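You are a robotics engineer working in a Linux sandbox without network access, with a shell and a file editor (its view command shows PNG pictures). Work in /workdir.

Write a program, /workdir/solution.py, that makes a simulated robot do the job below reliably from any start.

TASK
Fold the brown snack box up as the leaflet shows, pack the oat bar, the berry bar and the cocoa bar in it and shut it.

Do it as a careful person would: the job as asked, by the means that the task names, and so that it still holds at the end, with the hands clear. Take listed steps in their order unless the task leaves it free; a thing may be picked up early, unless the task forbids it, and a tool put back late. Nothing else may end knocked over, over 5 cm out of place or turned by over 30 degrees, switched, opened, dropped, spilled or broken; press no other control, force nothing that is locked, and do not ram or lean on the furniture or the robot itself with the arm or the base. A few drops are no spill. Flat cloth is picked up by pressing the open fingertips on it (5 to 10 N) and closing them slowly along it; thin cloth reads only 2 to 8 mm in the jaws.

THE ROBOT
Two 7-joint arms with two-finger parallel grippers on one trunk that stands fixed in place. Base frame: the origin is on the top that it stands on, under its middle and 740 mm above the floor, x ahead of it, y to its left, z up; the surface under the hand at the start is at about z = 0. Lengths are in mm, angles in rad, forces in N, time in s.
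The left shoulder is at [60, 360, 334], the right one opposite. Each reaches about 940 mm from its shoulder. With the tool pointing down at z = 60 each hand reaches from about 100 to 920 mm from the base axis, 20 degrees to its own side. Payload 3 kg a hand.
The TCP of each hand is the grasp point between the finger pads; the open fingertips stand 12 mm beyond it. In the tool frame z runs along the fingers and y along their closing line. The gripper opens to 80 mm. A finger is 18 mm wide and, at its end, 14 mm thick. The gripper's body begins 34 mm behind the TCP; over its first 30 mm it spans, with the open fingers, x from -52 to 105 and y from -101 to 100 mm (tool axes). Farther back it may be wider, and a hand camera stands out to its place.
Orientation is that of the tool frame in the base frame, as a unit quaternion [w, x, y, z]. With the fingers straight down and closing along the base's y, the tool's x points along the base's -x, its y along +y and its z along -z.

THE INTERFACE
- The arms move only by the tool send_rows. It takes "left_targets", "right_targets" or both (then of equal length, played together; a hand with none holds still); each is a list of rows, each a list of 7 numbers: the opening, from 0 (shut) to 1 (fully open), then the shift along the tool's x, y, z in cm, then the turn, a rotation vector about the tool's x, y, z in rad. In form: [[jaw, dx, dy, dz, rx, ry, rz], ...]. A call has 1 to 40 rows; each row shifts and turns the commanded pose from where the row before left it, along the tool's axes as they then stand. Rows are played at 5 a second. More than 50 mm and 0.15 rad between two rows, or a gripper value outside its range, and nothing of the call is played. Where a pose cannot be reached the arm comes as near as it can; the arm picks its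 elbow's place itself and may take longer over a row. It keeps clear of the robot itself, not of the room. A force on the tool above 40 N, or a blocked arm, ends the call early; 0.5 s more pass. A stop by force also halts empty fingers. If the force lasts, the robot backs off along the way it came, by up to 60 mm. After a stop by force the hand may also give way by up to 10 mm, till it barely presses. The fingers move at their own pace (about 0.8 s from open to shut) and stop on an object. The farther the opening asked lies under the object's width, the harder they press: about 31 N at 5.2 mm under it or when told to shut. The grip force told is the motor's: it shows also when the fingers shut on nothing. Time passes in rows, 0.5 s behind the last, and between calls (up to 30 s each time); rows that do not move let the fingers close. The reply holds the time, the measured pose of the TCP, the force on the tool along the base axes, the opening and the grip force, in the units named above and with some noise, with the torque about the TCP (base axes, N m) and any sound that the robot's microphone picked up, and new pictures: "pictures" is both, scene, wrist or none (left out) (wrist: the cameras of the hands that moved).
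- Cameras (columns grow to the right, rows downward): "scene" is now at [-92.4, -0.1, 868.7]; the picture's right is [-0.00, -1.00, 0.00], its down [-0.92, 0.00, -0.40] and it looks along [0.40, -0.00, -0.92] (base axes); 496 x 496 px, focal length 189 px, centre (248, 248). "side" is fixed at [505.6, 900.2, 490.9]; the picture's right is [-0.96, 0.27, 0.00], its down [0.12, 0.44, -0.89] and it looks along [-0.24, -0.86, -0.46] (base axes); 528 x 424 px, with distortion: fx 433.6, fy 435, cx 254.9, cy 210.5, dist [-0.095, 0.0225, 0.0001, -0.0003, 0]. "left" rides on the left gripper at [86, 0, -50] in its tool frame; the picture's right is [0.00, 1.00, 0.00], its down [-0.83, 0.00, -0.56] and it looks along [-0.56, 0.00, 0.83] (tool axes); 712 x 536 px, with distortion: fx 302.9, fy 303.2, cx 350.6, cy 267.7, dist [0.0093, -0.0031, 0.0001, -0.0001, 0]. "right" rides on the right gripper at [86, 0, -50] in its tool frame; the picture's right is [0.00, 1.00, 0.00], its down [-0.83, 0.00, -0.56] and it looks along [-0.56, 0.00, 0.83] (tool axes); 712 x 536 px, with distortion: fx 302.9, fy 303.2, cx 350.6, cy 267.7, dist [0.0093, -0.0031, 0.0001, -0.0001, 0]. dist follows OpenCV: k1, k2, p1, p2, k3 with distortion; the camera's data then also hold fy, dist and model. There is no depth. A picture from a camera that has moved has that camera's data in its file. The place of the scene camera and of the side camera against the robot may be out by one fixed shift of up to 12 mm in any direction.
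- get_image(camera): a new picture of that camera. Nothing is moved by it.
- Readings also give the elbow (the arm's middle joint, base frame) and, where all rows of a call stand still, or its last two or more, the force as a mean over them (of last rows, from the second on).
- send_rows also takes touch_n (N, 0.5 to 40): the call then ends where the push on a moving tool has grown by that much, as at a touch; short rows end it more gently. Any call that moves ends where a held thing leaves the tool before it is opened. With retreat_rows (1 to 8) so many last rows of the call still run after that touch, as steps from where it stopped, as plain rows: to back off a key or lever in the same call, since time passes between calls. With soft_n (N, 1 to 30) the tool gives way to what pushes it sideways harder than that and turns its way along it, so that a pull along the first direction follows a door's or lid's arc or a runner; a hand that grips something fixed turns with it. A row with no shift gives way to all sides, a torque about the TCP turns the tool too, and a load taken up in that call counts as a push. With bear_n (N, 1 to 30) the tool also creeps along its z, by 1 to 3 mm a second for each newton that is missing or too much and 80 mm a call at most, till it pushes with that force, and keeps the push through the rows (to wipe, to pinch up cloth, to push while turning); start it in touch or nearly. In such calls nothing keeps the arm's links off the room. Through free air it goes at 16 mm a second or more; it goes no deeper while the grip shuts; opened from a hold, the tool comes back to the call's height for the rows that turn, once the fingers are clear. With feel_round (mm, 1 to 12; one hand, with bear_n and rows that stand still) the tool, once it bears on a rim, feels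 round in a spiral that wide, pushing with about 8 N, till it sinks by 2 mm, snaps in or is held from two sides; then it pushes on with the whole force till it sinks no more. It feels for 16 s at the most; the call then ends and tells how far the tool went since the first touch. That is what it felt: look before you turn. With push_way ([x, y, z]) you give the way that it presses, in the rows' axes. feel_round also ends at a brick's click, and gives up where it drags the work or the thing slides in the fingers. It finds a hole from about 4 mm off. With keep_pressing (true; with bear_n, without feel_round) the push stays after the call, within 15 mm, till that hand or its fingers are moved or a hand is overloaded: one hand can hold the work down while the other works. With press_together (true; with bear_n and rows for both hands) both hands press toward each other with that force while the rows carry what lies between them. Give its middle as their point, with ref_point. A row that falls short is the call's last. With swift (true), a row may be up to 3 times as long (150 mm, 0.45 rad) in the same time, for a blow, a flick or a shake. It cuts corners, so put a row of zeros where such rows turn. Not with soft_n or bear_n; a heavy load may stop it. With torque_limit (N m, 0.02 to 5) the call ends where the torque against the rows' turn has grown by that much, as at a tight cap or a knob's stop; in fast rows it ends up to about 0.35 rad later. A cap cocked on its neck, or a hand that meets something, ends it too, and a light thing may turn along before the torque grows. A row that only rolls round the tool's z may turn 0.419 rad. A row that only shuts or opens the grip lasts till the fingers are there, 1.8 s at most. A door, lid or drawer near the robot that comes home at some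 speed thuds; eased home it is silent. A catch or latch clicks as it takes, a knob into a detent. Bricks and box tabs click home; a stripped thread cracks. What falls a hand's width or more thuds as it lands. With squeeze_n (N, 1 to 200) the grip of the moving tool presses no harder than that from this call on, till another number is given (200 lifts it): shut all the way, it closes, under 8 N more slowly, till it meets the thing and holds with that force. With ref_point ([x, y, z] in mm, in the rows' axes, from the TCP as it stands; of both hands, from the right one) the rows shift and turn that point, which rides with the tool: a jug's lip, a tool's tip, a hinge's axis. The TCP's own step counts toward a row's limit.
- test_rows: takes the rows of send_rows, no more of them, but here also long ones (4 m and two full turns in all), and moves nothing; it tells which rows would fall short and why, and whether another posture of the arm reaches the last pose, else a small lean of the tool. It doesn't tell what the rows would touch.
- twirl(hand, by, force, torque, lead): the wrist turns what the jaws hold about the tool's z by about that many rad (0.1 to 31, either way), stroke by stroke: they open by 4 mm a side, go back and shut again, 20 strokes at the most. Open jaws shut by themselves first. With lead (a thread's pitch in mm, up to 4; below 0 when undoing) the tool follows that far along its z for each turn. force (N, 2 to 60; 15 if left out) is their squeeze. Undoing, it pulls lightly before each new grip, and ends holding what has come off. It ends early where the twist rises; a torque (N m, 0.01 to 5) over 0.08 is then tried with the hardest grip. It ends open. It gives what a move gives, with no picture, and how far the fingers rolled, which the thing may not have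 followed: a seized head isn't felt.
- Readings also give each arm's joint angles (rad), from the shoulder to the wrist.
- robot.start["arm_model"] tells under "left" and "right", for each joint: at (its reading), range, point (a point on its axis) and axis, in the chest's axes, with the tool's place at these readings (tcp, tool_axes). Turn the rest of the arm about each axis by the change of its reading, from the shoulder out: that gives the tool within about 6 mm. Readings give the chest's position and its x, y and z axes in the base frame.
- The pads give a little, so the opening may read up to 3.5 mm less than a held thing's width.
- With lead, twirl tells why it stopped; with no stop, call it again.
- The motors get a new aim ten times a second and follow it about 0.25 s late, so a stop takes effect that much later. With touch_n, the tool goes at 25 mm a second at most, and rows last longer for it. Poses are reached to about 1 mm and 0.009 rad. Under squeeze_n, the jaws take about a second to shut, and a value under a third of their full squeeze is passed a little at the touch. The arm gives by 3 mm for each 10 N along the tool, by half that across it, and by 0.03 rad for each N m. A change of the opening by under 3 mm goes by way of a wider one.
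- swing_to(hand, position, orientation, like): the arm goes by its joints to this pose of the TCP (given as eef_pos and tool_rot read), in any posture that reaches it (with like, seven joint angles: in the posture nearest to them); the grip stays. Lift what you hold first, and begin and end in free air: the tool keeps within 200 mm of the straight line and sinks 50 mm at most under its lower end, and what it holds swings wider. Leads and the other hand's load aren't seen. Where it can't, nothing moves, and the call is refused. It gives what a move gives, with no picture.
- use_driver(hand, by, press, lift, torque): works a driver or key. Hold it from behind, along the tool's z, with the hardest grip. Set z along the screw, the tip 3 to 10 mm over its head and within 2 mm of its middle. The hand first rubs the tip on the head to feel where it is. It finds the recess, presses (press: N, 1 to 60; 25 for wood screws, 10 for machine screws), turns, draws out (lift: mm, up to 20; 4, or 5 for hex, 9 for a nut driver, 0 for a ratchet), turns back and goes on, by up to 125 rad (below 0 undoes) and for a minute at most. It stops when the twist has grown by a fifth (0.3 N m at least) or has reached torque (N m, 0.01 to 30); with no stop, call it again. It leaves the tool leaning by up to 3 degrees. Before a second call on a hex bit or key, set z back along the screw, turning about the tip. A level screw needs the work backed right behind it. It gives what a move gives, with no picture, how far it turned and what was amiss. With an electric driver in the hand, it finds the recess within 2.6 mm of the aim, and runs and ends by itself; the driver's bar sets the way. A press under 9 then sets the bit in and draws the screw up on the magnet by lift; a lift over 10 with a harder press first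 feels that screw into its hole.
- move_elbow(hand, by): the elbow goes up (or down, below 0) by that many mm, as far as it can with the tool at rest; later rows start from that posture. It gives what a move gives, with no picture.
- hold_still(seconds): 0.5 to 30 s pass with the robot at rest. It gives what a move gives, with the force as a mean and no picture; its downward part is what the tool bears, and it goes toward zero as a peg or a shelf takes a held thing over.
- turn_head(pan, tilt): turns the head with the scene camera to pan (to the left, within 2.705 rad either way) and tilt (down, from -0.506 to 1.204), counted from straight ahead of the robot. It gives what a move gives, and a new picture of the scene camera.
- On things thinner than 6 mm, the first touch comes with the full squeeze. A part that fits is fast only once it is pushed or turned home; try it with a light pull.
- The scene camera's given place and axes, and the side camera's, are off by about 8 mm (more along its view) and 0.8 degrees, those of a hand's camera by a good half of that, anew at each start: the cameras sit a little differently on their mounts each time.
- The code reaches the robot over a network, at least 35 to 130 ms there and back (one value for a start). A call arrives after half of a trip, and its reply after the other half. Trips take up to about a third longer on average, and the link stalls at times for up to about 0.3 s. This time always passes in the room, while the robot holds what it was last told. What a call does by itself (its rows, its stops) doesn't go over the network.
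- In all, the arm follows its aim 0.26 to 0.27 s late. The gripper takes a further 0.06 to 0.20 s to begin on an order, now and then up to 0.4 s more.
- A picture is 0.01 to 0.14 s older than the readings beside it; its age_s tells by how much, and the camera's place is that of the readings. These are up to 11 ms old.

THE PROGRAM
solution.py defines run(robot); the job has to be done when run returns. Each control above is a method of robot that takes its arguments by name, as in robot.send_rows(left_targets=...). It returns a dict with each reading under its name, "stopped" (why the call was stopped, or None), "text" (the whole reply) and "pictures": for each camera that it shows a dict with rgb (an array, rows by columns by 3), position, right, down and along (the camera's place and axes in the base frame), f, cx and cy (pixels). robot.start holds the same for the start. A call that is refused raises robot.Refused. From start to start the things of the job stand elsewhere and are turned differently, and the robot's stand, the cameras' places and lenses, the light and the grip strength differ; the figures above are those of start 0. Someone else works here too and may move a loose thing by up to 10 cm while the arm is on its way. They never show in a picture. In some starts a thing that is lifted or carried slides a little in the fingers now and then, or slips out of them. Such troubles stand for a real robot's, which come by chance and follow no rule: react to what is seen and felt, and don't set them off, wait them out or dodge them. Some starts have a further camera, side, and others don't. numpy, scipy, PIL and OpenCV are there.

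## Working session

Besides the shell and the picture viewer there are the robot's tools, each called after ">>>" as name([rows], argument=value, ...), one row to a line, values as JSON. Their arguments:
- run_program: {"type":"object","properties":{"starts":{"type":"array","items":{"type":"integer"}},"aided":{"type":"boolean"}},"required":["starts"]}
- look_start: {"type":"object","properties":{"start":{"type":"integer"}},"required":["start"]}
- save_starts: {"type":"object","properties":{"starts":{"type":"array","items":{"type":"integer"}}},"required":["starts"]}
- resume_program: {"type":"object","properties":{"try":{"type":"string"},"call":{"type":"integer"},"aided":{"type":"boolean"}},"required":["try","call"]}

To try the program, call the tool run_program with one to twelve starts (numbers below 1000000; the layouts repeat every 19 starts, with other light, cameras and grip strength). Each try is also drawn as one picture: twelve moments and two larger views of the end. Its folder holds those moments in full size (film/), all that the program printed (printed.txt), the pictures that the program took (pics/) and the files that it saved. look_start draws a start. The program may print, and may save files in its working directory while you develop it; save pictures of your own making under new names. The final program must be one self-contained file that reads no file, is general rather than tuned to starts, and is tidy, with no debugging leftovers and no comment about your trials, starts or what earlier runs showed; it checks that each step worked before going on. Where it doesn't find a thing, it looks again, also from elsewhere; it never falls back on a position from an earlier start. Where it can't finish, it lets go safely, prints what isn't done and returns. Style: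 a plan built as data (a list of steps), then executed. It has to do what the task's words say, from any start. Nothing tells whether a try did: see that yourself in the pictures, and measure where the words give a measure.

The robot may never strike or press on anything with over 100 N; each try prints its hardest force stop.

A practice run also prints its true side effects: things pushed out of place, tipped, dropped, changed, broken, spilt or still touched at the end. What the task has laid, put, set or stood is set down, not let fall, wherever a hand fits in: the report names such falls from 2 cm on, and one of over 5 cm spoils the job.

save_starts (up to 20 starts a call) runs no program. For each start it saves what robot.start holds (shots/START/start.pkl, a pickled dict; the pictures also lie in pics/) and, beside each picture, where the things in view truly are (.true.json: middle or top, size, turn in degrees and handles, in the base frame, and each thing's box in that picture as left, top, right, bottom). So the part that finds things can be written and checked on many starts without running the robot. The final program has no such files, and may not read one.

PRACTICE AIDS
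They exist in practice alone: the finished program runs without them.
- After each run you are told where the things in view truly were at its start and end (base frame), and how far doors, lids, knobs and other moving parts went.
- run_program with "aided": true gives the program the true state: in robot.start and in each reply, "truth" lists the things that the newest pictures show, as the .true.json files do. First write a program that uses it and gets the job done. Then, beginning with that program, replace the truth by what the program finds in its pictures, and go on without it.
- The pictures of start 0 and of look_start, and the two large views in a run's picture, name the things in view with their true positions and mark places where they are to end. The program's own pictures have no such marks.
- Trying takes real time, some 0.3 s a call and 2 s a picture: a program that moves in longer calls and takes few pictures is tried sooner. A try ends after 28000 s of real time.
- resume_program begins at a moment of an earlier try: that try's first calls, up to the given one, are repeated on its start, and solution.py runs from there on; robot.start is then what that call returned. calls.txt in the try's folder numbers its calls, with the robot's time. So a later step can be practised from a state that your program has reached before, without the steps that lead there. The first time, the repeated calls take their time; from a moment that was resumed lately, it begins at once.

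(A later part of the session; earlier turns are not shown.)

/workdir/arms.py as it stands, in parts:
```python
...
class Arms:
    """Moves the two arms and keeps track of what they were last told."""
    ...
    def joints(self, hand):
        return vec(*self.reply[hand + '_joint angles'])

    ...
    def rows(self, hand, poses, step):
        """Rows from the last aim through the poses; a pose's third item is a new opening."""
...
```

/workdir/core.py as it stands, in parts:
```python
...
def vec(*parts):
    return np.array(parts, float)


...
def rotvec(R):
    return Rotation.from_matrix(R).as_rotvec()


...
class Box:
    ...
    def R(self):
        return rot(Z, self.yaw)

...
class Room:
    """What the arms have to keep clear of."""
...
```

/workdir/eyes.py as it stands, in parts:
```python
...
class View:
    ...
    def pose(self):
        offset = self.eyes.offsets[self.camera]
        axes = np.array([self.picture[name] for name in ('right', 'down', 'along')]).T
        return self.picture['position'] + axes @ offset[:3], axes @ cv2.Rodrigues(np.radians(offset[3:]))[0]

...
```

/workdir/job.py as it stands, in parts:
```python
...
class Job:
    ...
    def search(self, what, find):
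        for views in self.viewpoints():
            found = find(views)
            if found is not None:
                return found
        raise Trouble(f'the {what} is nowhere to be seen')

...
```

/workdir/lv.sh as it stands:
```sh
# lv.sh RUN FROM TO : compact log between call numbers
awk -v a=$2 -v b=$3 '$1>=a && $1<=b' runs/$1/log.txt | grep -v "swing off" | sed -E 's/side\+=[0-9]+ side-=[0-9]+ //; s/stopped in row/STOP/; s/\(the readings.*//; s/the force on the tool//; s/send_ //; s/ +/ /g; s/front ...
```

```bash
cd /workdir && sh lv.sh 102_start57 134 182 330; sh lv.sh 102_start59 450 459 300; sh lv.sh 102_start65 408 417 300
```

```text
 134 247.8 swing l [-167. -53.9 489.7] F [-0.2 -0.2 -0.2] w 80.1
 135 249.3 swing l [-95.2 29.7 252.5] F [-0.2 0.5 0.1] w 80.1
 136 250.8 swing l [-63. 59.3 142.1] F [ 0.7 -0.3 -0.5] w 80.1
 137 252.2 swing l [-63.3 59.3 81.5] F [-0.4 0.5 -0.4] w 80.1
 139 252.2 fit_box [50, 51] (210.8,-42.0,-10.2) err [-0.4 0.3] 0.1 [122. 120.] 0.3s
 140 254.5 l [-63. 61.1 21.8] F [-0.1 1.2 0.4] w 80.1
 141 256.7 l [-62.7 60.9 17.1] F [0.9 1.4 8.2] w 80.1 bear_n=7
 142 257.5 l [-62.7 60.9 17. ] F [ 1.2 -1.1 13. ] w 80.1
 143 259.0 l [-62.7 60.9 16.9] F [ 0.7 0. 23.4] w 80.1 bear_n=25
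 144 260.2 r [147.5 -0.5 17.3] F [0.2 0.8 0.4] w 0.0
 145 262.2 r [147.7 -0.4 13.4] F [-0.3 -0.5 2.7] w 0.0 bear_n=3
 146 264.5 r [139.3 -0.7 13.4] F [14.8 -3.1 0.6] w 0.0 bear_n=17
 147 266.3 r [128.1 -0.1 36.5] F [-1.8 0.1 -1. ] w 0.0 bear_n=17
 148 267.9 r [150.7 -1.4 40.9] F [-0.3 0.2 -0.4] w 0.0
 149 269.0 r [147.5 -0.7 16.7] F [-0.2 0.5 0.4] w 0.0
 150 271.1 r [147.5 0.3 13.2] F [-0.4 0.3 3.3] w 0.0 bear_n=3
 151 273.3 r [137.7 -0.5 13.8] F [16.1 -2.4 1. ] w 0.0 bear_n=17
 152 275.1 r [128.9 -0.6 36.8] F [ 8.3 -1.9 -0.4] w 0.0 bear_n=17
 153 276.0 r [133.5 -0.7 37.3] F [-0.4 0.5 -0.7] w 0.0 STOP 1 (left hand): passed its limit at 40 N 
 153 276.0 !! TROUBLE the right hand was stopped: STOP 1 (left hand): passed its limit at 40 N 
 154 277.1 r [133.2 0.6 85.3] F [-0.5 -0.5 0.3] w 0.0
 155 277.9 l [-66.2 60.9 25. ] F [ 0.4 -0.3 -0.2] w 80.1
 156 278.9 l [-64.9 63.3 83.7] F [-0. -0.5 -0.1] w 80.1
 157 282.1 swing r [ 176.5 -308.8 369.5] F [ 0.6 0.3 -0.4] w 0.0
 158 283.7 swing l [ 16.4 -10.2 249.4] F [ 0.1 0.7 -0.4] w 80.1
 160 283.7 fit_box [52, 53] (208.2,-41.9,-10.7) side+=18 err [1.2 0.3] -0.0 [210. 210.] 1.8s
 160 283.7 begin 35 r[0,1]
 161 291.5 swing l [-36.5 575.4 379.8] F [ 0.1 -0.1 0. ] w 80.1
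 162 294.3 swing r [149.1 -1. 81.8] F [0.6 0.8 0.2] w 0.0
 162 294.3 begin 26 l[-60,60,0,-15]
 163 300.1 swing l [-42.8 157.1 64.4] F [ 0.2 0.5 -0.3] w 80.1
 164 301.8 swing l [-63.3 60.1 81.3] F [-0.5 0.4 -0.1] w 80.1
 166 301.8 fit_box [54, 55] (206.6,-41.3,-10.9) side+=15 err [-0.6 0.6] -0.2 [119. 118.] 0.7s
 167 304.1 l [-62.4 59.4 24.1] F [-0.5 0. 0.7] w 80.1
 168 306.3 l [-62. 59.5 16.9] F [ 1. -0.6 8.7] w 79.6 bear_n=7
 169 307.2 l [-62. 59.5 16.8] F [ 1.5 -2.5 15.8] w 79.6
 170 308.6 l [-62. 59.5 16.7] F [ 2. -0.7 23.5] w 79.6 bear_n=25
 171 309.9 r [149.2 -1.2 17.2] F [-0.3 0.3 -0.4] w 0.0
 172 311.9 r [149. -1.5 13.3] F [-0.5 -1.2 2.7] w 0.0 bear_n=3
 173 314.1 r [138.4 -2.5 14.6] F [14.9 -4.4 4.1] w 0.0 bear_n=17
 174 316.0 r [126. -2. 36.8] F [ 6.1 -3.8 -1.5] w 0.0 bear_n=17
 175 316.8 r [150.9 -0.3 41.7] F [0.5 0.1 0.2] w 0.0
 176 317.8 r [147. 1. 18.1] F [-0.1 -0.5 0.2] w 0.0
 177 319.9 r [146.8 0.6 13.3] F [-0.4 -0.6 2.1] w 0.0 bear_n=3
 178 322.1 r [136.6 0.5 15.1] F [16.1 -3.3 4.6] w 0.0 bear_n=17
 179 324.2 r [118.6 0.8 38.7] F [ 4.1 -0.6 -1.7] w 0.0 bear_n=17
 180 326.5 r [90.8 -0.4 53. ] F [ 1.3 -1. 1.3] w 0.0 STOP 9 (left hand): passed its limit at 40 N 
 180 326.5 !! TROUBLE the right hand was stopped: STOP 9 (left hand): passed its limit at 40 N 
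 181 327.5 r [88.5 -0. 85.2] F [0.3 0.2 0. ] w 0.0
 182 328.3 l [-64.6 61. 24.3] F [0.2 0.4 0.4] w 80.1
 450 852.6 r [ 136. -271.2 16.7] F [-0.3 -0.5 -0.1] w 0.1
 451 854.6 r [ 136. -270.2 13.3] F [-1.3 0.1 3. ] w 0.1 bear_n=3
 452 856.8 r [ 127.3 -270.8 15.2] F [19.1 -1.9 1.6] w 0.1 bear_n=17
 453 858.7 r [ 116.8 -270.9 36.1] F [ 8. -1.8 1. ] w 0.1 bear_n=17
 454 859.4 r [ 138.1 -271.1 37.9] F [-0.7 0.9 -0.1] w 0.1
 455 860.5 r [ 135.3 -271.1 18.4] F [-0.5 -0.7 -0.1] w 0.1
 456 862.5 r [ 134.9 -270.3 13.4] F [-1.2 1.4 2.6] w 0.1 bear_n=3
 457 864.7 r [ 126.1 -270.5 14.6] F [15.6 -1.8 4.4] w 0.1 bear_n=17
 458 866.7 r [ 110.3 -270.8 35. ] F [6.6 0.1 1.1] w 0.1 bear_n=17
 459 868.6 r [ 88.9 -271.6 45.4] F [ 1.2 -1.1 0.3] w 0.1 STOP 7 (left hand): passed its limit at 40 N 
 459 868.6 !! TROUBLE the right hand was stopped: STOP 7 (left hand): passed its limit at 40 N 
 408 769.0 r [ 136.9 -270. 17. ] F [ 0.3 -0.1 -0.1] w 0.3
 409 771.0 r [ 137.3 -270.1 13.3] F [-0.7 -0.5 3.7] w 0.3 bear_n=3
 410 773.2 r [ 126.5 -270.2 14.4] F [17.6 -2.8 1.7] w 0.3 bear_n=17
 411 775.0 r [ 116.9 -270.2 35.7] F [ 8.9 -1.1 0.8] w 0.3 bear_n=17
 412 775.8 r [ 137.1 -270.1 39.5] F [0.8 0.4 0.1] w 0.3
 413 776.8 r [ 136.1 -271. 16.9] F [ 0.1 0.1 -0.3] w 0.3
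 414 778.8 r [ 135.7 -270.8 13.4] F [-0.4 -1.7 2.9] w 0.3 bear_n=3
 415 781.0 r [ 125.1 -270.7 15.1] F [17.8 -3.6 5. ] w 0.3 bear_n=17
 416 783.0 r [ 110.1 -270.6 35.2] F [ 7. -2.9 0.9] w 0.3 bear_n=17
 417 785.0 r [ 87.9 -271.3 45.6] F [ 1.7 -0.7 -0.5] w 0.3 STOP 8 (left hand): passed its limit at 40 N 
 417 785.0 !! TROUBLE the right hand was stopped: STOP 8 (left hand): passed its limit at 40 N 
```

```bash
cd /workdir && grep -E "STEP|find_bar|TROUBLE|begin" runs/102_start59/log.txt | sed -n '1,45p' | cut -c1-190; sh lv.sh 102_start59 535 566 170
```

```text
   0    0.0 == STEP 0 find_things real 0 cpu 1
   7    7.5 == STEP 1 set_leaflet_aside real 20 cpu 6
   7    7.5    begin 211 r[-1] ah16 ea-4
  23   33.8 == STEP 2 calibrate real 51 cpu 10
  54   90.7    find_bar [19, 20, 21] battery [503.  168.    0.  102.2] err [2.6 2.5 0. ] 0.2  10.9s
  54   90.7 == STEP 3 clear_bar oat real 146 cpu 28
  54   90.7    find_bar [19, 20, 21] oat [338.4 350.1   0.   85.1] err [-1.  -0.7  0. ] 0.1  5.3s
  54   90.7    find_bar [19, 20, 21] berry [496.7 339.7   0.   -7.6] err [0.3 0.3 0. ] 0.4  5.6s
  54   90.7    find_bar [19, 20, 21] cocoa [ 482.1 -441.8    0.   -13.2] err [-0.7 -1.   0. ] -0.2  4.9s
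  54   90.7    begin 32 r[338,350,0,265,0]
  57  119.5    find_bar [22] oat [338.3 348.3   0.   85.2] err [ 0.7 -0.7  0. ] 0.2  0.9s
  77  147.3    find_bar [23, 24, 25] oat [ 490.3 -530.9    0.   180.2] err [0.7 1.9 0. ] 0.2  3.8s
  77  147.3 == STEP 4 clear_bar berry real 256 cpu 49
  77  147.3    find_bar [23, 24, 25] berry [496.7 339.8   0.   -7.6] err [0.3 0.3 0. ] 0.4  4.3s
  77  147.3 == STEP 5 clear_bar cocoa real 260 cpu 50
  77  147.3    find_bar [23, 24, 25] cocoa [ 481.7 -441.8    0.   166.8] err [-1.1 -1.1  0. ] -0.2  4.7s
  77  147.3    begin 27 r[0]
  80  156.0    find_bar [26] cocoa [ 482.4 -441.     0.   166.9] err [-0.6 -0.2  0. ] -0.1  1.1s
  88  167.4    find_bar [27, 28, 29] cocoa [ 467.9 -485.2    0.   -13. ] err [ 0.1 -1.2  0. ] -0.0  5.7s
  88  167.4 == STEP 6 fold_side side+ real 288 cpu 55
  88  167.4    begin 38 l at [-8.5 11.  18.4] to (212.0,-40.0,-18.4) 
 100  202.8    begin 45 l at [ 1.9 13.8 18.4] to (212.0,-40.0,-18.1) 
 111  228.8    begin 39 r[0,1]
 114  240.2    begin 19 l[-30,30,0,-30] ma19
 142  294.1 == STEP 7 fold_side side- real 442 cpu 86
 142  294.1    begin 37 l[89,0,90,45,1]
 151  308.7    begin 25 l[-65,0]
 153  314.1    begin 24 r[60,60,0,0]
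 181  365.7 == STEP 8 fold_ear front ear- real 508 cpu 93
 181  365.7    begin 15 l[150,0] ea15
 183  375.7    begin 12 r[50,0,0,0] jo12
 202  404.5 == STEP 9 fold_ear front ear+ real 553 cpu 101
 202  404.5    begin 23 r[270,0]
 205  417.7    begin 17 l[-20,-50,225,0] bo17
 225  451.3 == STEP 10 fold_ear back ear+ real 595 cpu 108
 225  451.3    begin 18 l[89,0,90,45,1] ea18
 235  471.5    begin 22 r[180,0]
 239  486.6    begin 36 l[20,145,270,-20]
 259  518.3 == STEP 11 fold_ear back ear- real 652 cpu 119
 259  518.3    begin 19 l[120,0] ma19 bo21
 262  531.4    begin 27 r[50,-210,180,-20]
 288  573.2 == STEP 12 raise_front real 697 cpu 128
 288  573.2    begin 35 l[-89,-50,90,45,1]
 298  589.8    begin 23 l[-12,0]
 300  593.5    begin 20 r[0,-58,-90,0] jo20 bo10
 535 1027.4 r [-90.2 -50. 46.5] F [0.2 0.4 0.4] w 39.9
 536 1028.6 r [-90.3 -50.1 45.3] F [ 0.2 -0.4 0.9] w 2.5
 537 1032.0 r [ -76.7 -252.1 45.5] F [ 1.4 -0.9 -0.3] w 2.4
 538 1033.2 r [-89. -50.9 45.4] F [ 0.1 -0.1 -1. ] w 40.2
 539 1034.0 r [-88.5 -51.2 84.1] F [ 0.4 0.5 -0.2] w 40.2
 540 1034.0 fit_box [106] (314.4,33.2,-0.1) fe+=91 fe-=81 be+=86 be-=84 front=85 top=80 inner=82 back=29 lid=-3 flap=60 wing+=94 wing-=90 err [0.6 1. ] -0.1 fe--8 top-7 i
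 541 1040.1 swing r [ 16.1 -411.3 369.7] F [-0.5 -0.1 0.1] w 40.2
 544 1040.1 find_bar [107, 108, 109] oat [ 490.4 -532.8 0. -1.8] err [0.5 1.9 0. ] 0.2 1.5s
 544 1040.1 begin 42 r[490,-533,0,178,0]
 545 1043.3 r [ 16.1 -411.2 369.6] F [-0.5 -0.7 0.4] w 52.1
 546 1045.7 swing r [ 176.7 -566.3 176.7] F [ 0.4 0.4 -0.1] w 52.1
 547 1045.7 find_bar [110] oat [ 489.3 -531.1 0. 178.3] err [1.7 0.1 0. ] 0.3 0.6s
 548 1047.5 r [ 176.3 -564.7 61.7] F [0.4 0.8 0.3] w 52.1
 549 1049.7 r [ 175.1 -564. 31.4] F [ 0.6 -0.5 1.8] w 52.2 touch_n=4
 550 1053.0 r [ 174.5 -563.7 31.1] F [ 0.1 0.2 -0.2] w 0.0 squeeze_n=16
 550 1053.0 !! TROUBLE the oat bar is not in the fingers
 551 1054.4 r [ 174.4 -563.6 31.2] F [-0.5 0.1 -1.4] w 45.7 squeeze_n=200
 552 1055.4 r [ 174.9 -563.9 84. ] F [-0.8 -0.6 -0.7] w 45.7
 553 1058.7 swing r [ 15.7 -411.2 370.5] F [ 0.5 -0.4 0.1] w 45.7
 554 1061.7 swing l [ 58. -0.6 249.3] F [0.1 0.7 0. ] w 79.1
 556 1061.7 fit_box [111, 112] (313.5,31.8,0.2) fe+=91 fe-=82 be+=86 be-=85 front=87 top=79 inner=82 back=28 lid=-3 flap=59 wing+=94 wing-=89 err [-0.3 -0.4] 0.2 fe--7 to
 557 1065.8 swing l [-31.4 498.5 380.1] F [ 0.6 -0.3 0.3] w 79.1
 560 1065.8 find_bar [113, 114, 115] oat [ 490.3 -540.7 0. -4.8] err [0.5 1.8 0. ] 0.2 1.2s
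 560 1065.8 begin 42 r[490,-541,0,175,0]
 561 1069.0 r [ 14.9 -409.7 370. ] F [ 0.5 -0. 0.5] w 51.9
 562 1071.4 swing r [ 174.3 -573.7 172. ] F [ 0.6 -0.9 0. ] w 51.9
 563 1071.4 find_bar [116] oat [ 488.8 -538.9 0. 175.3] err [2.2 0.1 0. ] 0.3 0.4s
 564 1073.2 r [ 172.1 -569.3 60.6] F [ 0.5 -0.4 0.6] w 51.9
 565 1075.4 r [ 172.4 -570.7 31.2] F [0. 0.6 0.1] w 51.9 touch_n=4
 566 1078.6 r [ 171.9 -570.6 31.2] F [-0.2 -0.6 -0.6] w 0.2 squeeze_n=16
 566 1078.6 !! TROUBLE the oat bar is not in the fingers
```

```bash
cd /workdir && cat t5.py; cat dry.py | head -80; cat lay2.py | head -40
```

```text
from ev import *
exec(open('job.py').read())
r=Rec('102_start63'); r.cal(); s=pickle.load(open('runs/102_start63/state4.pkl','rb'))
job=Job.__new__(Job); job.room=room=r.arms.room; job.arms=r.arms; job.eyes=r.eyes; job.places={}; r.arms.engaged=set()
room.box=Box(**s['box']); room.easel=s['easel']; room.wall=s['wall']
for n,p in s['bars'].items(): job.note(n,Place(*p))
V=r.views([33,34,35]); picks=job.picks('berry',(0,18,-18,36,-30),45); print([(t.way.hand,t.way.detail[0].yaw.round(),t.way.detail[1],round(t.room)) for t in picks])
area=job.work_area()
spots=[Place(x,y,0,yaw) for x,y,yaw in product(range(190,570,30),range(-680,640,30),(0,90)) if x<500 or abs(y-room.easel[0][1])>420]
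spots=[p for p in spots if not reaches_into(p,area,15) and block_gap(footprint(p),0,room.things.values())>35]; print(len(spots))
bare=[(p,0) for p in spots if r.eyes.bare(V,footprint(p,150,96))]; print('bare',[p[:2]+p[3:] for p,_ in bare])
print('handy',{(t.way.hand[0],*t.way.detail[0][:2],t.way.detail[0].yaw%180) for t in r.arms.options(bar_ways(bare,(0,),OTHER,65),BAR_IGNORES) if t.room>12})
print(r.eyes.table_end,room.easel)
sheet([draw(v,None,z=1) for v in V],3)
import sys,os,pickle
from lay2 import layout
S=int(sys.argv[1]); L=layout(S); start=pickle.load(open(f'shots/{S}/start.pkl','rb'))
src=''.join(open(f).read() for f in('core.py','arms.py','ways.py','job.py','dbg.py'))
os.makedirs(f'/tmp/dry{S}',exist_ok=True); os.chdir(f'/tmp/dry{S}'); exec(src)
TRUTH.note(list(L.values()))
class Fake:
    class Refused(Exception): pass
    def __init__(s): s.start=dict(start); s.q={h:vec(*start[h+'_joint angles']) for h in OTHER}; s.w={h:80 for h in OTHER}; s.t=0; s.start=s.reply()
    def reply(s):
        r={'stopped':None,'text':'','clock':s.t}
        for h in OTHER:
            p,R=tool_pose(h,s.q[h]); x,y,z,w=Rotation.from_matrix(R).as_quat()
            r.update({h+'_eef_pos':p,h+'_tool_rot':[w,x,y,z],h+'_joint angles':s.q[h],h+'_contact_force':[0,0,0],h+'_width':s.w[h]})
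        return r
    def swing_to(s,hand,position,orientation,like): s.t+=1+np.abs(s.q[hand]-like).max(); s.q[hand]=vec(*like); (JOB[0].room.carrier and position[2]>(250 if 'pack' in STATE['step'] else 150)) and print('   high',STATE['step'],round(position[2])); return s.reply()
    def hold_still(s,seconds): s.t+=seconds; return s.reply()
    def send_rows(s,left_targets=None,right_targets=None,**k):
        h='left' if left_targets else 'right'; p,R=tool_pose(h,s.q[h]); worst={}; top=0
        for row in left_targets or right_targets:
            assert 0<=row[0]<=1 and norm(row[1:4])<=5 and norm(row[4:])<=.15,row
            p=p+R@vec(*row[1:4])*10; R=R@Rotation.from_rotvec(row[4:]).as_matrix(); s.w[h]=row[0]*80; top=max(top,p[2]); s.t+=.2
            Q,ok=solve(h,p[None],R[None],s.q[h][None]); s.q[h]=Q[0]
            P,g=JOB[0].room.gaps(h,Q,row[0],False); g['apart']=arms_apart(P,spheres(OTHER[h],s.q[OTHER[h]][None],s.w[OTHER[h]]/80)[0])
            g['battery']=block_gap(P,RADIUS,TRUTH.things.values())
            for n,v in g.items():
                if v[0]<3 and n not in('box','table','ahead','bar to box') and not(n=='easel' and 'leaf' in STATE['step']): worst[n]=round(min(worst.get(n,9),v[0]))
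        if JOB[0].room.carrier and top>225: print('   high',STATE['step'],round(top))
        if worst: print('   tight',STATE['step'],h,worst)
        if k.get('squeeze_n')==16 or JOB[0].room.carrier: s.w[h]=35
        s.t+=.6; return {**s.reply(),'text':'heard: click, click' if k.get('bear_n')==24 else ''}
JOB=[]
_init=Job.__init__
def init(s,r): _init(s,r); JOB.append(s)
Job.__init__=init
TrueEyes.take=lambda s,*c:[{'id':0,'camera':x,'seen':{'leaflet','oat bar','berry bar','cocoa bar'}} for x in c]
_fit=TrueEyes.fit_box
NOM={'side+':81,'side-':81,'front':88,'top':85,'inner':94,'back':32,'flap':59,'wing+':91,'wing-':91,'lid':92}
def fit(s,views,box,panels=(),expected=None):
    if 'calib' in STATE['step'] or 'find' in STATE['step']: return TRUTH.box
    if expected:
        a={n:NOM.get(n,86) for n in expected}
        if 'raise_front' in STATE['step']: a={'front':48,'top':38,'inner':2}
        if 'shut' in STATE['step']: a['back']=88
        box=box.folded(a)
    g=block_gap(box.outline(),0,TRUTH.things.values())
    if g<5: print('   battery',STATE['step'],g)
    return box
TrueEyes.fit_box=TrueEyes.find_box=fit
Job.catch=lambda s,hand,lifter,push: (s.arms.move(hand,lifter.pose(lifter.edge.length+4,3),lifter.folding(45)),lifter.edge.length-2)[1]
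_note=Job.note
def note(s,n,p):
    if 'pack' in STATE['step'] and abs(s.box.local(vec(*p[:3]))[1])<3 and n=='berry': p=Place(*s.box.at(0,-25,3),p.yaw)
    if norm(vec(*p[:2])-TRUTH.bars[n][0][:2])>5 and p.z==0: print('   park',n,np.round(TRUTH.bars[n][0]),np.round(p))
    TRUTH.bars[n]=(p,0); _note(s,n,p)
Job.note=note
_db=Job.drag_bar
def db(s,n): _db(s,n); p=TRUTH.bars[n][0]; TRUTH.bars[n]=(p._replace(x=p.x-15,y=p.y+45*np.sign(p.y-s.room.easel[0][1])),0); print('   dragged',n)
Job.drag_bar=db
_ml=Job.move_leaflet
def ml(s,goal):
    fl=s.eyes.find_leaflet; n=[0]
    def f(v):
        n[0]+=1
        if n[0]==3:
            TRUTH.easel=goal; B=[b for b in [*TRUTH.things.values(),*[block(p,SIZES[n]) for n,(p,_) in TRUTH.bars.items()]]]
            P=np.array([c+R@(h*vec(a,b,-1)) for R,c,h in B for a in(-1,0,1) for b in(-1,0,1)]); g=easel_gap(P,0,*goal)
            if g<10 and 'aside' in STATE['step']: print('   leaflet near things',g)
        return fl(v)
    s.eyes.find_leaflet=f; _ml(s,goal); s.eyes.find_leaflet=fl
Job.move_leaflet=ml
if len(sys.argv)>3:
    ATTEMPTS=3; SURVEY=SURVEY[:1]
    def skip(s,*a): s.room.box=Box((316,33),0,{**{n:NOM.get(n,86) for n in PANELS},'floor':0,'lid':0})
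    PLAN[6:18]=[Step('skip',skip)]; del PLAN[-1]; TIDYING[:]=[]
print('=====',S); dev_run(Fake(),last=int(sys.argv[2]) if len(sys.argv)>2 else 99)
import json,glob
exec(open('core.py').read())
def layout(s):
    T={}
    for f in glob.glob(f'shots/{s}/pics/*.true.json'):
        for t in json.load(open(f))['things']:
            if t['name']=='battery pack' and t['centre'][0]>600: continue
            T[t['name']]=t
    return T
if __name__=='__main__':
  for s in range(19):
    T=layout(s)
    print(s,*[f"{n[:4]}({T[n]['centre'][0]:.0f},{T[n]['centre'][1]:.0f},{T[n]['yaw']:.0f})" if n in T else n[:4]+'?' for n in ('leaflet','oat bar','berry bar','cocoa bar','battery pack')],[n for n,t in T.items() if 'box' not in n and 'bar' not in n and n not in('leaflet','battery pack') and 'centre' in t and 0<t['centre'][0]<640 and abs(t['centre'][1])<700])
  print(T['oat bar'],T['battery pack'],T['leaflet'])
```

```bash
cd /workdir && cat runs/10[0-2]_*/log.txt runs/9[0-9]_*/log.txt | grep REFUSED | sed -E 's/^ *[0-9]+ +[0-9.]+ +//; s/[0-9]+/N/g' | sort | uniq -c | sort -rn | head; sh lv.sh 102_start74 120 145 420
```

```text
     40 REFUSED swing_to it found no way there; nothing moved
 120 209.2 l [122.5 130. 23.4] F [-0.5 -0.1 0.4] w 0.2
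 121 211.9 l [122.2 128.7 16.6] F [1.2 1. 8.5] w 0.2 bear_n=10
 122 220.5 l [276.8 158.4 16.6] F [-4.2 -1.8 9.8] w 0.2 bear_n=10
 123 222.4 l [300. 163.3 16.6] F [-4.3 -0.4 11.2] w 0.2 bear_n=10
 124 223.4 l [301.9 167.3 88.3] F [-1.1 0.4 0. ] w 0.2
 125 225.3 l [130. 139.1 88.2] F [-0.1 0. -0.3] w 80.1
 126 226.9 swing l [-58.1 7.7 249.7] F [-0.3 0.3 0.4] w 80.1
 128 226.9 fit_box [49, 50] (241.4,-64.8,12.8) err [ 0.3 -1.4] -0.2 [258. 256.] 0.6s
 128 226.9 begin 34 l at [-121. -127. 18.4] to (208.2,-36.2,3.5) 
 129 239.3 l [-72.9 23.2 249.3] F [ 0.2 0.1 -0.2] w 0.0
 129 239.3 REFUSED swing_to it found no way there; nothing moved
 130 243.7 swing l [-98.7 -29.5 143.5] F [-0.5 0.3 -1.1] w 0.0
 130 243.7 REFUSED swing_to it found no way there; nothing moved
 131 245.7 l [-119.9 -119.6 88.8] F [-0.4 0.2 -0.6] w 0.0 left hand out of reach, approached as far as the arm can: row 6 (row 6: the arm would meet the robot's body; short by 10.0 mm and 0.0 rad)
 131 245.7 REFUSED swing_to it found no way there; nothing moved
 132 247.7 l [-120. -120.4 88. ] F [-0.2 -0.4 0.6] w 0.0
 133 247.7 fit_box [51] (241.6,-63.8,12.9) err [ 0.7 -0.8] -0.2 [97. 97.] 0.2s
 134 249.1 l [-120.5 -121.2 88. ] F [-1.4 0.8 0.3] w 0.0 left hand out of reach, approached as far as the arm can: row 1 (row 1: the arm would meet the robot's body; short by 33.0 mm and 0.0 rad)
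 134 249.1 !! TROUBLE the left hand was stopped: out of reach
 135 251.1 l [-120.5 -121.2 87.9] F [-0.3 -0.4 -0.3] w 79.9
 136 253.0 swing l [130.4 -13. 249.2] F [0.3 0.8 0. ] w 79.9
 138 253.0 fit_box [52, 53] (241.0,-63.9,12.8) side+=13 err [ 0.1 -0.6] -0.2 side++13 [216. 213.] 2.0s
 138 253.0 begin 33 l at [-121. -127. 18.4] to (207.5,-35.6,3.5) side+=13
 139 264.9 l [130.9 -12.8 249.3] F [ 0.2 -0.9 0.4] w 0.0
 139 264.9 REFUSED swing_to it found no way there; nothing moved
 140 267.0 swing l [ -62.9 -140.1 213.7] F [-0. -0.6 0.3] w 0.0
 140 267.0 REFUSED swing_to it found no way there; nothing moved
 141 269.0 l [-117.1 -130.3 89.1] F [ 0.1 0.4 -1. ] w 0.0 left hand out of reach, approached as far as the arm can: row 6 (row 6: the arm would meet the robot's body; short by 7.0 mm and 0.0 rad)
 141 269.0 REFUSED swing_to it found no way there; nothing moved
 142 271.0 l [-117.7 -129. 89.2] F [ 0.5 -0. -0.8] w 0.0
 143 271.0 fit_box [54] (241.5,-63.4,12.9) side+=13 err [ 0.6 -0.4] -0.1 side++13 [96. 96.] 0.6s
 144 272.4 l [-118.5 -129.2 89.2] F [ 0.5 -0.5 0.4] w 0.0 left hand out of reach, approached as far as the arm can: row 1 (row 1: the arm would meet the robot's body; short by 32.0 mm and 0.0 rad)
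 144 272.4 !! TROUBLE the left hand was stopped: out of reach
 145 274.2 l [-118.4 -129.2 89. ] F [0.6 0.5 0.9] w 79.8cat: 'runs/9[0-9]_*/log.txt': No such file or directory
```

```bash
cd /workdir && cat ev.py; cat t6.py; cat looks.py
```

```text
import sys,glob,time
from looks import *
exec(''.join(open('/workdir/'+f).read() for f in('core.py','arms.py','ways.py','eyes.py')))
np.set_printoptions(suppress=True,precision=2,linewidth=200)
RUNS='100_start22 100_start24 100_start25 100_start26 100_start38 092_start20 092_start42 092_start46 092_start54 090_start23 090_start27 090_start35 090_start36 086_start21'.split()
def short(b): return f"({b.xy[0]:.1f},{b.xy[1]:.1f},{b.yaw:.1f}) "+' '.join(f"{n.replace('front ear','fe').replace('back ear','be')}={a:.0f}" for n,a in b.angles.items() if abs(a)>1.5)
class Rec:
    def __init__(s,run):
        s.run=run; s.shots,s.calls=load(run); s.arms=Arms.__new__(Arms); s.arms.room=Room(); s.eyes=Eyes(s.arms)
        c=s.first('find_leaflet'); s.views(c['ids'])
    def cal(s): s.eyes.mounts=pickle.load(open('off.pkl','rb')).get(s.run) or pickle.load(open(f'runs/{s.run}/mounts.pkl','rb')); s.eyes.table_end=s.first('find_wall')['out']+(32 if s.run<'101' else 0); s.eyes.offsets=dict(s.eyes.mounts); s.eyes.slack=.2
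    def know(s,c): s.arms.room.box=Box(**c['truth']['box']); s.arms.room.easel=c['truth']['easel']
    def first(s,fn): return next(c for c in s.calls if c['fn']==fn)
    def view(s,i):
        sh=s.shots[i]; s.arms.reply=sh['readings']; s.arms.jaw={h:s.arms.width(h)/80 for h in OTHER}; v=s.eyes.view(sh['camera'],pic(sh)); v.id=i; return v
    def views(s,ids): return [s.view(i) for i in ids]
def draw(v,pieces,signal='card',reach=3,z=2,mask=True):
    im=cv2.resize(v.picture['rgb'],None,fx=z,fy=z,interpolation=cv2.INTER_CUBIC)
    if mask:
        m=cv2.resize(np.uint8(v.robot<3000),None,fx=8*z,fy=8*z,interpolation=cv2.INTER_NEAREST)[:im.shape[0],:im.shape[1]]; cv2.drawContours(im,cv2.findContours(m,1,2)[0],-1,(0,200,255),1)
    if pieces:
        e=v.edges(pieces,signal,reach); R,t=(np.array([p[i] for p in pieces])[e.piece] for i in(1,2)); P=(R@e.local[...,None])[...,0]+t
        for px,f,c in zip(v.project(P)[0],e.free,e.contrast): cv2.circle(im,tuple(np.int32((px+.5)*z-.5)),max(1,z-0),((0,255,0) if c>.5 else (255,0,0)) if f else ((255,255,0) if c>.5 else (255,0,255)),-1)
    return label(im,str(getattr(v,'id','')))
from ev import *
for run,i in (('102_start74',51),('102_start74',54)):
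    s,c=load(run); R=s[i]['readings']; q={h:vec(*R[h+'_joint angles'])[None] for h in OTHER}; room=Room()
    P,g=room.gaps('left',q['left'],0); O=spheres('right',q['right'],1)[0]
    print(R['left_eef_pos'],q['left'],{k:round(v[0]) for k,v in g.items()},arms_apart(P,O))
    D=distances(P[0],MAST[:,:3])-RADIUS[:,None]-MAST[:,3]; D[LINK<2]=999; a,b=np.unravel_index(D.argmin(),D.shape); print('  mast',SPHERES[a],P[0,a],MAST[b],D.min())
    D=distances(P[0],O)-RADIUS[:,None]-RADIUS; a,b=np.unravel_index(D.argmin(),D.shape); print('  other',SPHERES[a],P[0,a],SPHERES[b],O[b],D.min())
import pickle,cv2,numpy as np
def load(run):
    f=open(f'/workdir/runs/{run}/looks.pkl','rb'); shots={}; calls=[]; step=''
    try:
        while True:
            r=pickle.load(f)
            if r[0]=='shot': shots[r[1]]={'camera':r[2],'pic':r[3],'readings':r[4]}
            else:
                calls.append(dict(zip(('fn','ids','args','out','truth','step','n'),r[1:])))
                for i in r[2]:
                    if i in shots: shots[i].setdefault('step',r[6])
    except (EOFError,pickle.UnpicklingError): pass
    return shots,calls
def pic(s):
    p=dict(s['pic']); p['rgb']=cv2.imdecode(p['rgb'],1); return p
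def sheet(ims,cols,name='/workdir/pics/m.png',w=None):
    w=w or 1400//cols; ims=[cv2.resize(i,(w,int(w*i.shape[0]/i.shape[1])),interpolation=cv2.INTER_AREA if i.shape[1]>w else cv2.INTER_CUBIC) for i in ims]; h=max(i.shape[0] for i in ims)
    out=np.zeros((h*((len(ims)+cols-1)//cols),w*cols,3),np.uint8)
    for k,i in enumerate(ims): out[k//cols*h:k//cols*h+i.shape[0],k%cols*w:k%cols*w+w]=i
    cv2.imwrite(name,out[...,::-1])
def label(im,t): im=np.ascontiguousarray(im); cv2.putText(im,t,(3,14),0,0.45,(255,255,0),1,cv2.LINE_AA); return im
```

```bash
cd /workdir && OMP_NUM_THREADS=1 python t6.py; grep -h -o -E "would meet [a-z' ]+" runs/*/log.txt | sort | uniq -c; grep -l "other arm" runs/*/log.txt; grep -H "robot's body" runs/*/log.txt | cut -c1-120 | awk -F: '{print $1}' | uniq -c
```

```text
[151.1, -208.8, 88.0] [[1.15 0.47 0.24 2.19 0.25 0.41 1.15]] {'joints': 170, 'mast': 108, 'itself': 280, 'wall': 250, 'ahead': 434, 'table': 84, 'box': 86, 'things': 1009} [49.52]
  mast [  5.   0.  88. -55.  38.] [  72.87 -109.79  352.58] [-50.85   0.   330.    21.  ] 107.94730836404625
  other [ 5.  0. 82.  0. 49.] [  78.57 -134.33  303.32] [ 2.  0.  0. 75. 56.] [  64.87 -285.16  334.  ] 49.520927044474575
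[154.8, -215.8, 89.2] [[1.15 0.48 0.24 2.16 0.24 0.41 1.16]] {'joints': 175, 'mast': 113, 'itself': 283, 'wall': 244, 'ahead': 430, 'table': 86, 'box': 89, 'things': 1009} [45.26]
  mast [  5.   0.  88. -55.  38.] [  75.7  -113.87  352.65] [-50.85   0.   330.    21.  ] 112.73785512207263
  other [ 5.  0. 82.  0. 49.] [  81.66 -138.95  303.7 ] [ 2.  0.  0. 75. 56.] [  64.87 -285.16  334.  ] 45.2585216573606
     48 would meet the other arm
     28 would meet the robot's body
runs/087_start21/log.txt
runs/100_start25/log.txt
runs/100_start26/log.txt
runs/100_start38/log.txt
runs/101_start60/log.txt
runs/101_start62/log.txt
runs/102_start57/log.txt
runs/102_start59/log.txt
runs/102_start64/log.txt
runs/102_start65/log.txt
      1 runs/087_start21/log.txt
      9 runs/101_start62/log.txt
      4 runs/102_start63/log.txt
      4 runs/102_start64/log.txt
     10 runs/102_start74/log.txt
```

```bash
cd /workdir && for r in 101_start62 102_start63 102_start64 102_start57 102_start59 102_start65 101_start60; do awk -v r=$r '/STEP/{s=$5" "$6} /would meet/{print r, s, $0}' runs/$r/log.txt | sed -E 's/out of reach, approached as far as the arm can://; s/ +/ /g; s/F \[[^]]*\]//; s/the arm would meet//g' | cut -c1-210 | head -7; done
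```

```text
101_start62 2 calibrate 32 59.2 send_ l [100.6 -88.5 108.8]  w 79.9 left hand row 3 (row 3:  the robot's body; short by 8.0 mm and 0.0 rad)
101_start62 2 calibrate 33 60.2 send_ l [100.7 -88.5 109. ]  w 79.9 left hand row 1 (row 1:  the robot's body; short by 8.0 mm and 0.0 rad)
101_start62 2 calibrate 34 61.1 send_ l [100.7 -88.5 108.9]  w 79.9 left hand row 1 (row 1:  the robot's body; short by 6.0 mm and 0.0 rad)
101_start62 2 calibrate 35 62.0 send_ l [100.8 -88.5 108.9]  w 79.9 left hand row 1 (row 1:  the robot's body; short by 6.0 mm and 0.0 rad)
101_start62 2 calibrate 36 62.9 send_ l [100.8 -88.5 108.9]  w 79.9 left hand row 1 (row 1:  the robot's body; short by 7.0 mm and 0.0 rad)
101_start62 2 calibrate 37 63.8 send_ l [100.8 -88.5 108.9]  w 79.9 left hand row 1 (row 1:  the robot's body; short by 8.0 mm and 0.0 rad)
101_start62 2 calibrate 38 64.7 send_ l [100.8 -88.5 108.9]  w 79.9 left hand row 1 (row 1:  the robot's body; short by 7.0 mm and 0.0 rad)
102_start63 2 calibrate 46 75.3 send_ l [ 99.7 -88. 112.7]  w 79.9 left hand row 3 (row 3:  the robot's body; short by 10.0 mm and 0.0 rad)
102_start63 2 calibrate 47 76.2 send_ l [ 99.6 -87.9 112.6]  w 79.9 left hand row 1 (row 1:  the robot's body; short by 7.0 mm and 0.0 rad)
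102_start63 2 calibrate 49 78.4 send_ l [ 98.9 -87.8 113.1]  w 79.9 left hand row 2 (row 2:  the robot's body; short by 4.0 mm and 0.0 rad)
102_start63 2 calibrate 51 81.0 send_ l [ 98.7 -91.2 114.2]  w 79.9 left hand row 4 (row 4:  the robot's body; short by 10.0 mm and 0.0 rad)
102_start64 2 calibrate 32 61.1 send_ l [ 92.6 -88.1 112.5]  w 80.1 left hand row 2 (row 2:  the robot's body; short by 4.0 mm and 0.0 rad)
102_start64 2 calibrate 33 62.1 send_ l [ 92.6 -88.3 111.4]  w 80.1 left hand row 1 (row 1:  the robot's body; short by 7.0 mm and 0.0 rad)
102_start64 2 calibrate 35 64.6 send_ l [ 92.7 -87.8 111.8]  w 80.1 left hand row 3 (row 3:  the robot's body; short by 9.0 mm and 0.0 rad)
102_start64 2 calibrate 37 67.7 send_ l [112.5 -91.8 110.5]  w 80.1 left hand row 5 (row 5:  the robot's body; short by 25.0 mm and 0.0 rad)
102_start64 6 fold_side 144 292.8 send_ l [-63.7 -29.6 66.1]  w 80.1 left hand row 2 (row 2:  the other arm; short by 19.0 mm and 0.0 rad)
102_start64 6 fold_side 145 293.6 send_ l [-63.8 -29.6 65.9]  w 80.1 left hand row 1 (row 1:  the other arm; short by 19.0 mm and 0.0 rad)
102_start64 6 fold_side 146 294.5 send_ l [-63.8 -29.6 65.9]  w 80.1 left hand row 1 (row 1:  the other arm; short by 20.0 mm and 0.0 rad)
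102_start57 11 fold_ear 355 689.7 send_ l [ -68.8 -130.1 69.5]  w 0.1 left hand row 2 (row 2:  the other arm; short by 14.0 mm and 0.0 rad)
102_start57 11 fold_ear 356 690.5 send_ l [ -68.9 -130.3 69.7]  w 0.1 left hand row 1 (row 1:  the other arm; short by 15.0 mm and 0.0 rad)
102_start57 11 fold_ear 357 691.4 send_ l [ -68.9 -130.3 69.7]  w 0.1 left hand row 1 (row 1:  the other arm; short by 16.0 mm and 0.0 rad)
102_start57 11 fold_ear 358 692.2 send_ l [ -68.9 -130.3 69.7]  w 0.1 left hand row 1 (row 1:  the other arm; short by 16.0 mm and 0.0 rad)
102_start57 11 fold_ear 359 693.0 send_ l [ -68.9 -130.3 69.7]  w 0.1 left hand row 1 (row 1:  the other arm; short by 16.0 mm and 0.0 rad)
102_start57 11 fold_ear 360 693.9 send_ l [ -68.9 -130.3 69.7]  w 0.1 left hand row 1 (row 1:  the other arm; short by 15.0 mm and 0.0 rad)
102_start59 11 fold_ear 274 552.4 send_ l [ -68. -131.4 69.8]  w 0.0 left hand row 2 (row 2:  the other arm; short by 17.0 mm and 0.0 rad)
102_start59 11 fold_ear 275 553.2 send_ l [ -67.9 -131.3 69.6]  w 0.0 left hand row 1 (row 1:  the other arm; short by 14.0 mm and 0.0 rad)
102_start59 11 fold_ear 276 554.0 send_ l [ -67.9 -131.3 69.6]  w 0.0 left hand row 1 (row 1:  the other arm; short by 15.0 mm and 0.0 rad)
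102_start59 11 fold_ear 277 554.8 send_ l [ -67.9 -131.3 69.6]  w 0.0 left hand row 1 (row 1:  the other arm; short by 15.0 mm and 0.0 rad)
102_start59 11 fold_ear 278 555.6 send_ l [ -67.9 -131.3 69.6]  w 0.0 left hand row 1 (row 1:  the other arm; short by 15.0 mm and 0.0 rad)
102_start59 11 fold_ear 279 556.4 send_ l [ -67.9 -131.3 69.6]  w 0.0 left hand row 1 (row 1:  the other arm; short by 15.0 mm and 0.0 rad)
102_start65 11 fold_ear 230 466.6 send_ l [ -69.8 -129. 71.5]  w 0.0 left hand row 2 (row 2:  the other arm; short by 14.0 mm and 0.0 rad)
102_start65 11 fold_ear 231 467.4 send_ l [ -69.7 -129. 71.4]  w 0.0 left hand row 1 (row 1:  the other arm; short by 14.0 mm and 0.0 rad)
102_start65 11 fold_ear 232 468.2 send_ l [ -69.7 -129. 71.4]  w 0.0 left hand row 1 (row 1:  the other arm; short by 13.0 mm and 0.0 rad)
102_start65 11 fold_ear 233 469.0 send_ l [ -69.7 -129. 71.4]  w 0.0 left hand row 1 (row 1:  the other arm; short by 13.0 mm and 0.0 rad)
102_start65 11 fold_ear 234 469.8 send_ l [ -69.7 -129. 71.4]  w 0.0 left hand row 1 (row 1:  the other arm; short by 13.0 mm and 0.0 rad)
102_start65 11 fold_ear 235 470.6 send_ l [ -69.7 -129. 71.4]  w 0.0 left hand row 1 (row 1:  the other arm; short by 14.0 mm and 0.0 rad)
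101_start60 11 fold_ear 251 513.7 send_ l [ -68. -128.9 70.1]  w 0.1 left hand row 2 (row 2:  the other arm; short by 15.0 mm and 0.0 rad)
101_start60 11 fold_ear 252 514.6 send_ l [ -67.8 -128.9 69.9]  w 0.1 left hand row 1 (row 1:  the other arm; short by 15.0 mm and 0.0 rad)
101_start60 11 fold_ear 253 515.4 send_ l [ -67.8 -128.9 69.9]  w 0.1 left hand row 1 (row 1:  the other arm; short by 15.0 mm and 0.0 rad)
101_start60 11 fold_ear 254 516.2 send_ l [ -67.8 -128.9 69.9]  w 0.1 left hand row 1 (row 1:  the other arm; short by 15.0 mm and 0.0 rad)
101_start60 11 fold_ear 255 517.1 send_ l [ -67.8 -128.9 69.9]  w 0.1 left hand row 1 (row 1:  the other arm; short by 15.0 mm and 0.0 rad)
101_start60 11 fold_ear 256 517.9 send_ l [ -67.8 -128.9 69.9]  w 0.1 left hand row 1 (row 1:  the other arm; short by 15.0 mm and 0.0 rad)
```

```bash
cd /workdir && sh lv.sh 102_start59 259 290 150 | sed -E 's/left hand out of reach.*/OOR/'; sh lv.sh 102_start64 140 150 150 | sed -E 's/left hand out of reach.*/OOR/'
```

```text
 259 518.3 fit_box [58, 59] (256.5,-41.8,0.0) fe+=92 fe-=88 be+=84 be-=-41 err [-0.8 -0.5] -0.2 [244. 244.] 1.0s
 259 518.3 == STEP 11 fold_ear be- real 652 cpu 119
 259 518.3 begin 19 l[120,0] ma19 bo21
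 260 525.2 l [ 23.9 571.6 379.8] F [-1. -0.6 -0.1] w 0.0
 261 529.5 swing l [-76. 18.9 232.3] F [ 0.5 -0.5 0.1] w 0.0
 262 531.4 swing l [-136. -101.3 82.6] F [-0. -0.6 0.1] w 0.0
 262 531.4 begin 27 r[50,-210,180,-20]
 263 533.5 swing r [ 53.9 -210.1 81.5] F [ 0.2 -0.8 0.3] w 79.9
 265 533.5 fit_box [60, 61] (256.0,-41.0,0.3) fe+=92 fe-=88 be+=84 be-=-40 err [-1.2 0.3] 0.2 [196. 195.] 0.9s
 266 535.9 r [ 54.8 -209. 22.4] F [-0. -0.4 -0.1] w 79.9
 267 538.0 r [ 54.6 -208.7 17.7] F [-2.4 2.5 7.8] w 79.9 bear_n=7
 268 538.8 r [ 54.6 -208.7 17.7] F [-1.9 -2. 9.2] w 79.9
 269 540.2 r [ 54.6 -208.7 17.6] F [-2.7 -2.4 13.1] w 79.9 bear_n=14
 270 541.6 l [-135.4 -99. 27.6] F [-0.3 0.2 0.2] w 0.0
 271 548.4 l [-55.5 -58.5 28.5] F [0.4 0.1 0.3] w 0.0
 273 551.4 l [ -68.1 -131.4 27.9] F [-0.3 1. -0.3] w 0.0
 274 552.4 l [ -68. -131.4 69.8] F [-0.5 -0.1 -0.1] w 0.0 OOR
 275 553.2 l [ -67.9 -131.3 69.6] F [-0. -0.3 -0.3] w 0.0 OOR
 276 554.0 l [ -67.9 -131.3 69.6] F [-0.2 -0.4 0.1] w 0.0 OOR
 277 554.8 l [ -67.9 -131.3 69.6] F [ 0.3 -0.3 -0.4] w 0.0 OOR
 278 555.6 l [ -67.9 -131.3 69.6] F [ 0.2 -0.5 -0.6] w 0.0 OOR
 279 556.4 l [ -67.9 -131.3 69.6] F [-0.1 -0.1 0. ] w 0.0 OOR
 280 557.2 r [ 54.9 -208.5 21.9] F [ 1.1 -0.4 0.7] w 79.9
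 281 559.3 r [ 54.5 -208.8 86.5] F [-1.1 0.4 -0.5] w 79.9
 282 560.5 l [ -68.4 -132. 84.9] F [-0.1 0. 0.3] w 0.0
 283 565.8 swing r [ 71.1 -438. 430.5] F [-0.4 0. 0.4] w 79.9
 284 567.0 swing r [ 71.5 -337.2 370.2] F [-0.6 0. 1.3] w 79.9
 285 571.0 swing l [ 27.6 571. 379.8] F [ 0.2 0.3 -0.3] w 0.0
 286 573.2 swing r [-14.9 -72. 249.3] F [-0.1 0.3 -1.3] w 79.9
 288 573.2 fit_box [62, 63] (256.9,-41.5,0.2) fe+=92 fe-=90 be+=85 be-=84 err [-0.5 -0.1] -0.1 [215. 215.] 1.3s
 288 573.2 == STEP 12 raise_front real 697 cpu 128
 288 573.2 begin 35 l[-89,-50,90,45,1]
 289 578.3 swing r [ 72.2 -337.2 370.2] F [ 0.2 -0.2 -0.5] w 79.9
 290 579.5 l [ 24.5 571.8 379.6] F [ 0.1 -0. -0.6] w 39.7
 140 287.8 r [124.9 -64.4 40.2] F [ 9.4 -2.5 1.3] w 0.0 bear_n=17
 141 290.0 r [ 90.5 -66.4 54.4] F [0.9 0.9 0.3] w 0.0 STOP 8 (left hand): passed its limit at 40 N 
 141 290.0 !! TROUBLE the right hand was stopped: STOP 8 (left hand): passed its limit at 40 N 
 142 290.9 r [ 90.8 -66.7 83.2] F [-0.1 0.5 0.8] w 0.0
 143 291.7 l [-65.2 -30.2 24.2] F [ 0.4 -0.3 0.1] w 80.1
 144 292.8 l [-63.7 -29.6 66.1] F [-1.9 -0.6 0. ] w 80.1 OOR
 144 292.8 TIGHT {'apart': 3} [1.58, 0.27, -0.21, 2.58, -0.68, 0.29, -1.19]
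 145 293.6 l [-63.8 -29.6 65.9] F [-0.9 -0.6 -0.5] w 80.1 OOR
 145 293.6 TIGHT {'apart': 3} [1.58, 0.27, -0.21, 2.58, -0.68, 0.29, -1.19]
 146 294.5 l [-63.8 -29.6 65.9] F [ 0.7 -0.5 0.2] w 80.1 OOR
 146 294.5 TIGHT {'apart': 3} [1.58, 0.27, -0.21, 2.58, -0.68, 0.29, -1.19]
 147 297.5 swing r [ 144.2 -323.3 370. ] F [-0.1 -0. 0.2] w 0.0
 148 298.3 l [-63. -29.2 85.5] F [-0.9 0.3 -0.2] w 80.1
 149 299.9 swing l [ 15.9 -4.3 249.5] F [ 0.5 0.5 -0.2] w 80.1
```

```bash
cd /workdir && cat mk.sh && EYES=eyes.py sh mk.sh <<'E'
def run(robot):
    import re
    room=Room(); a=Arms(robot,room); p,R=a.pose('left'); print(p,R.round(2),a.joints('left').round(2).tolist(),a.joints('right').round(2).tolist())
    def test(path):
        last=(p,R); rows=[]
        for q,S in path:
            rows.append([0.0,*map(float,(q-last[0])@last[1]/10),*map(float,rotvec(last[1].T@S))]); last=(q,S)
        return robot.test_rows(left_targets=rows)['text']
    for d in (X,-X,Y,-Y,Z,-Z):
        print(d,test([(p+30*d,R)])[:160])
    for dx,dy in product((-30,0,30,60),(-60,-30,0,30,60)):
        top=p+vec(dx,dy,100); t=test([(p+100*Z,R),(top,R)]+[(top-Z*k,R) for k in range(10,171,10)])
        m=re.search(r'row (\d+)',t); print(dx,dy,(top[2]-10*(int(m[1])-2), re.findall(r'meet [a-z\' ]+',t)[:1]) if m else None)
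E
echo ok
```

```text
cat core.py arms.py ways.py $EYES job.py dbg.py > solution.py; cat >> solution.py
ok
```

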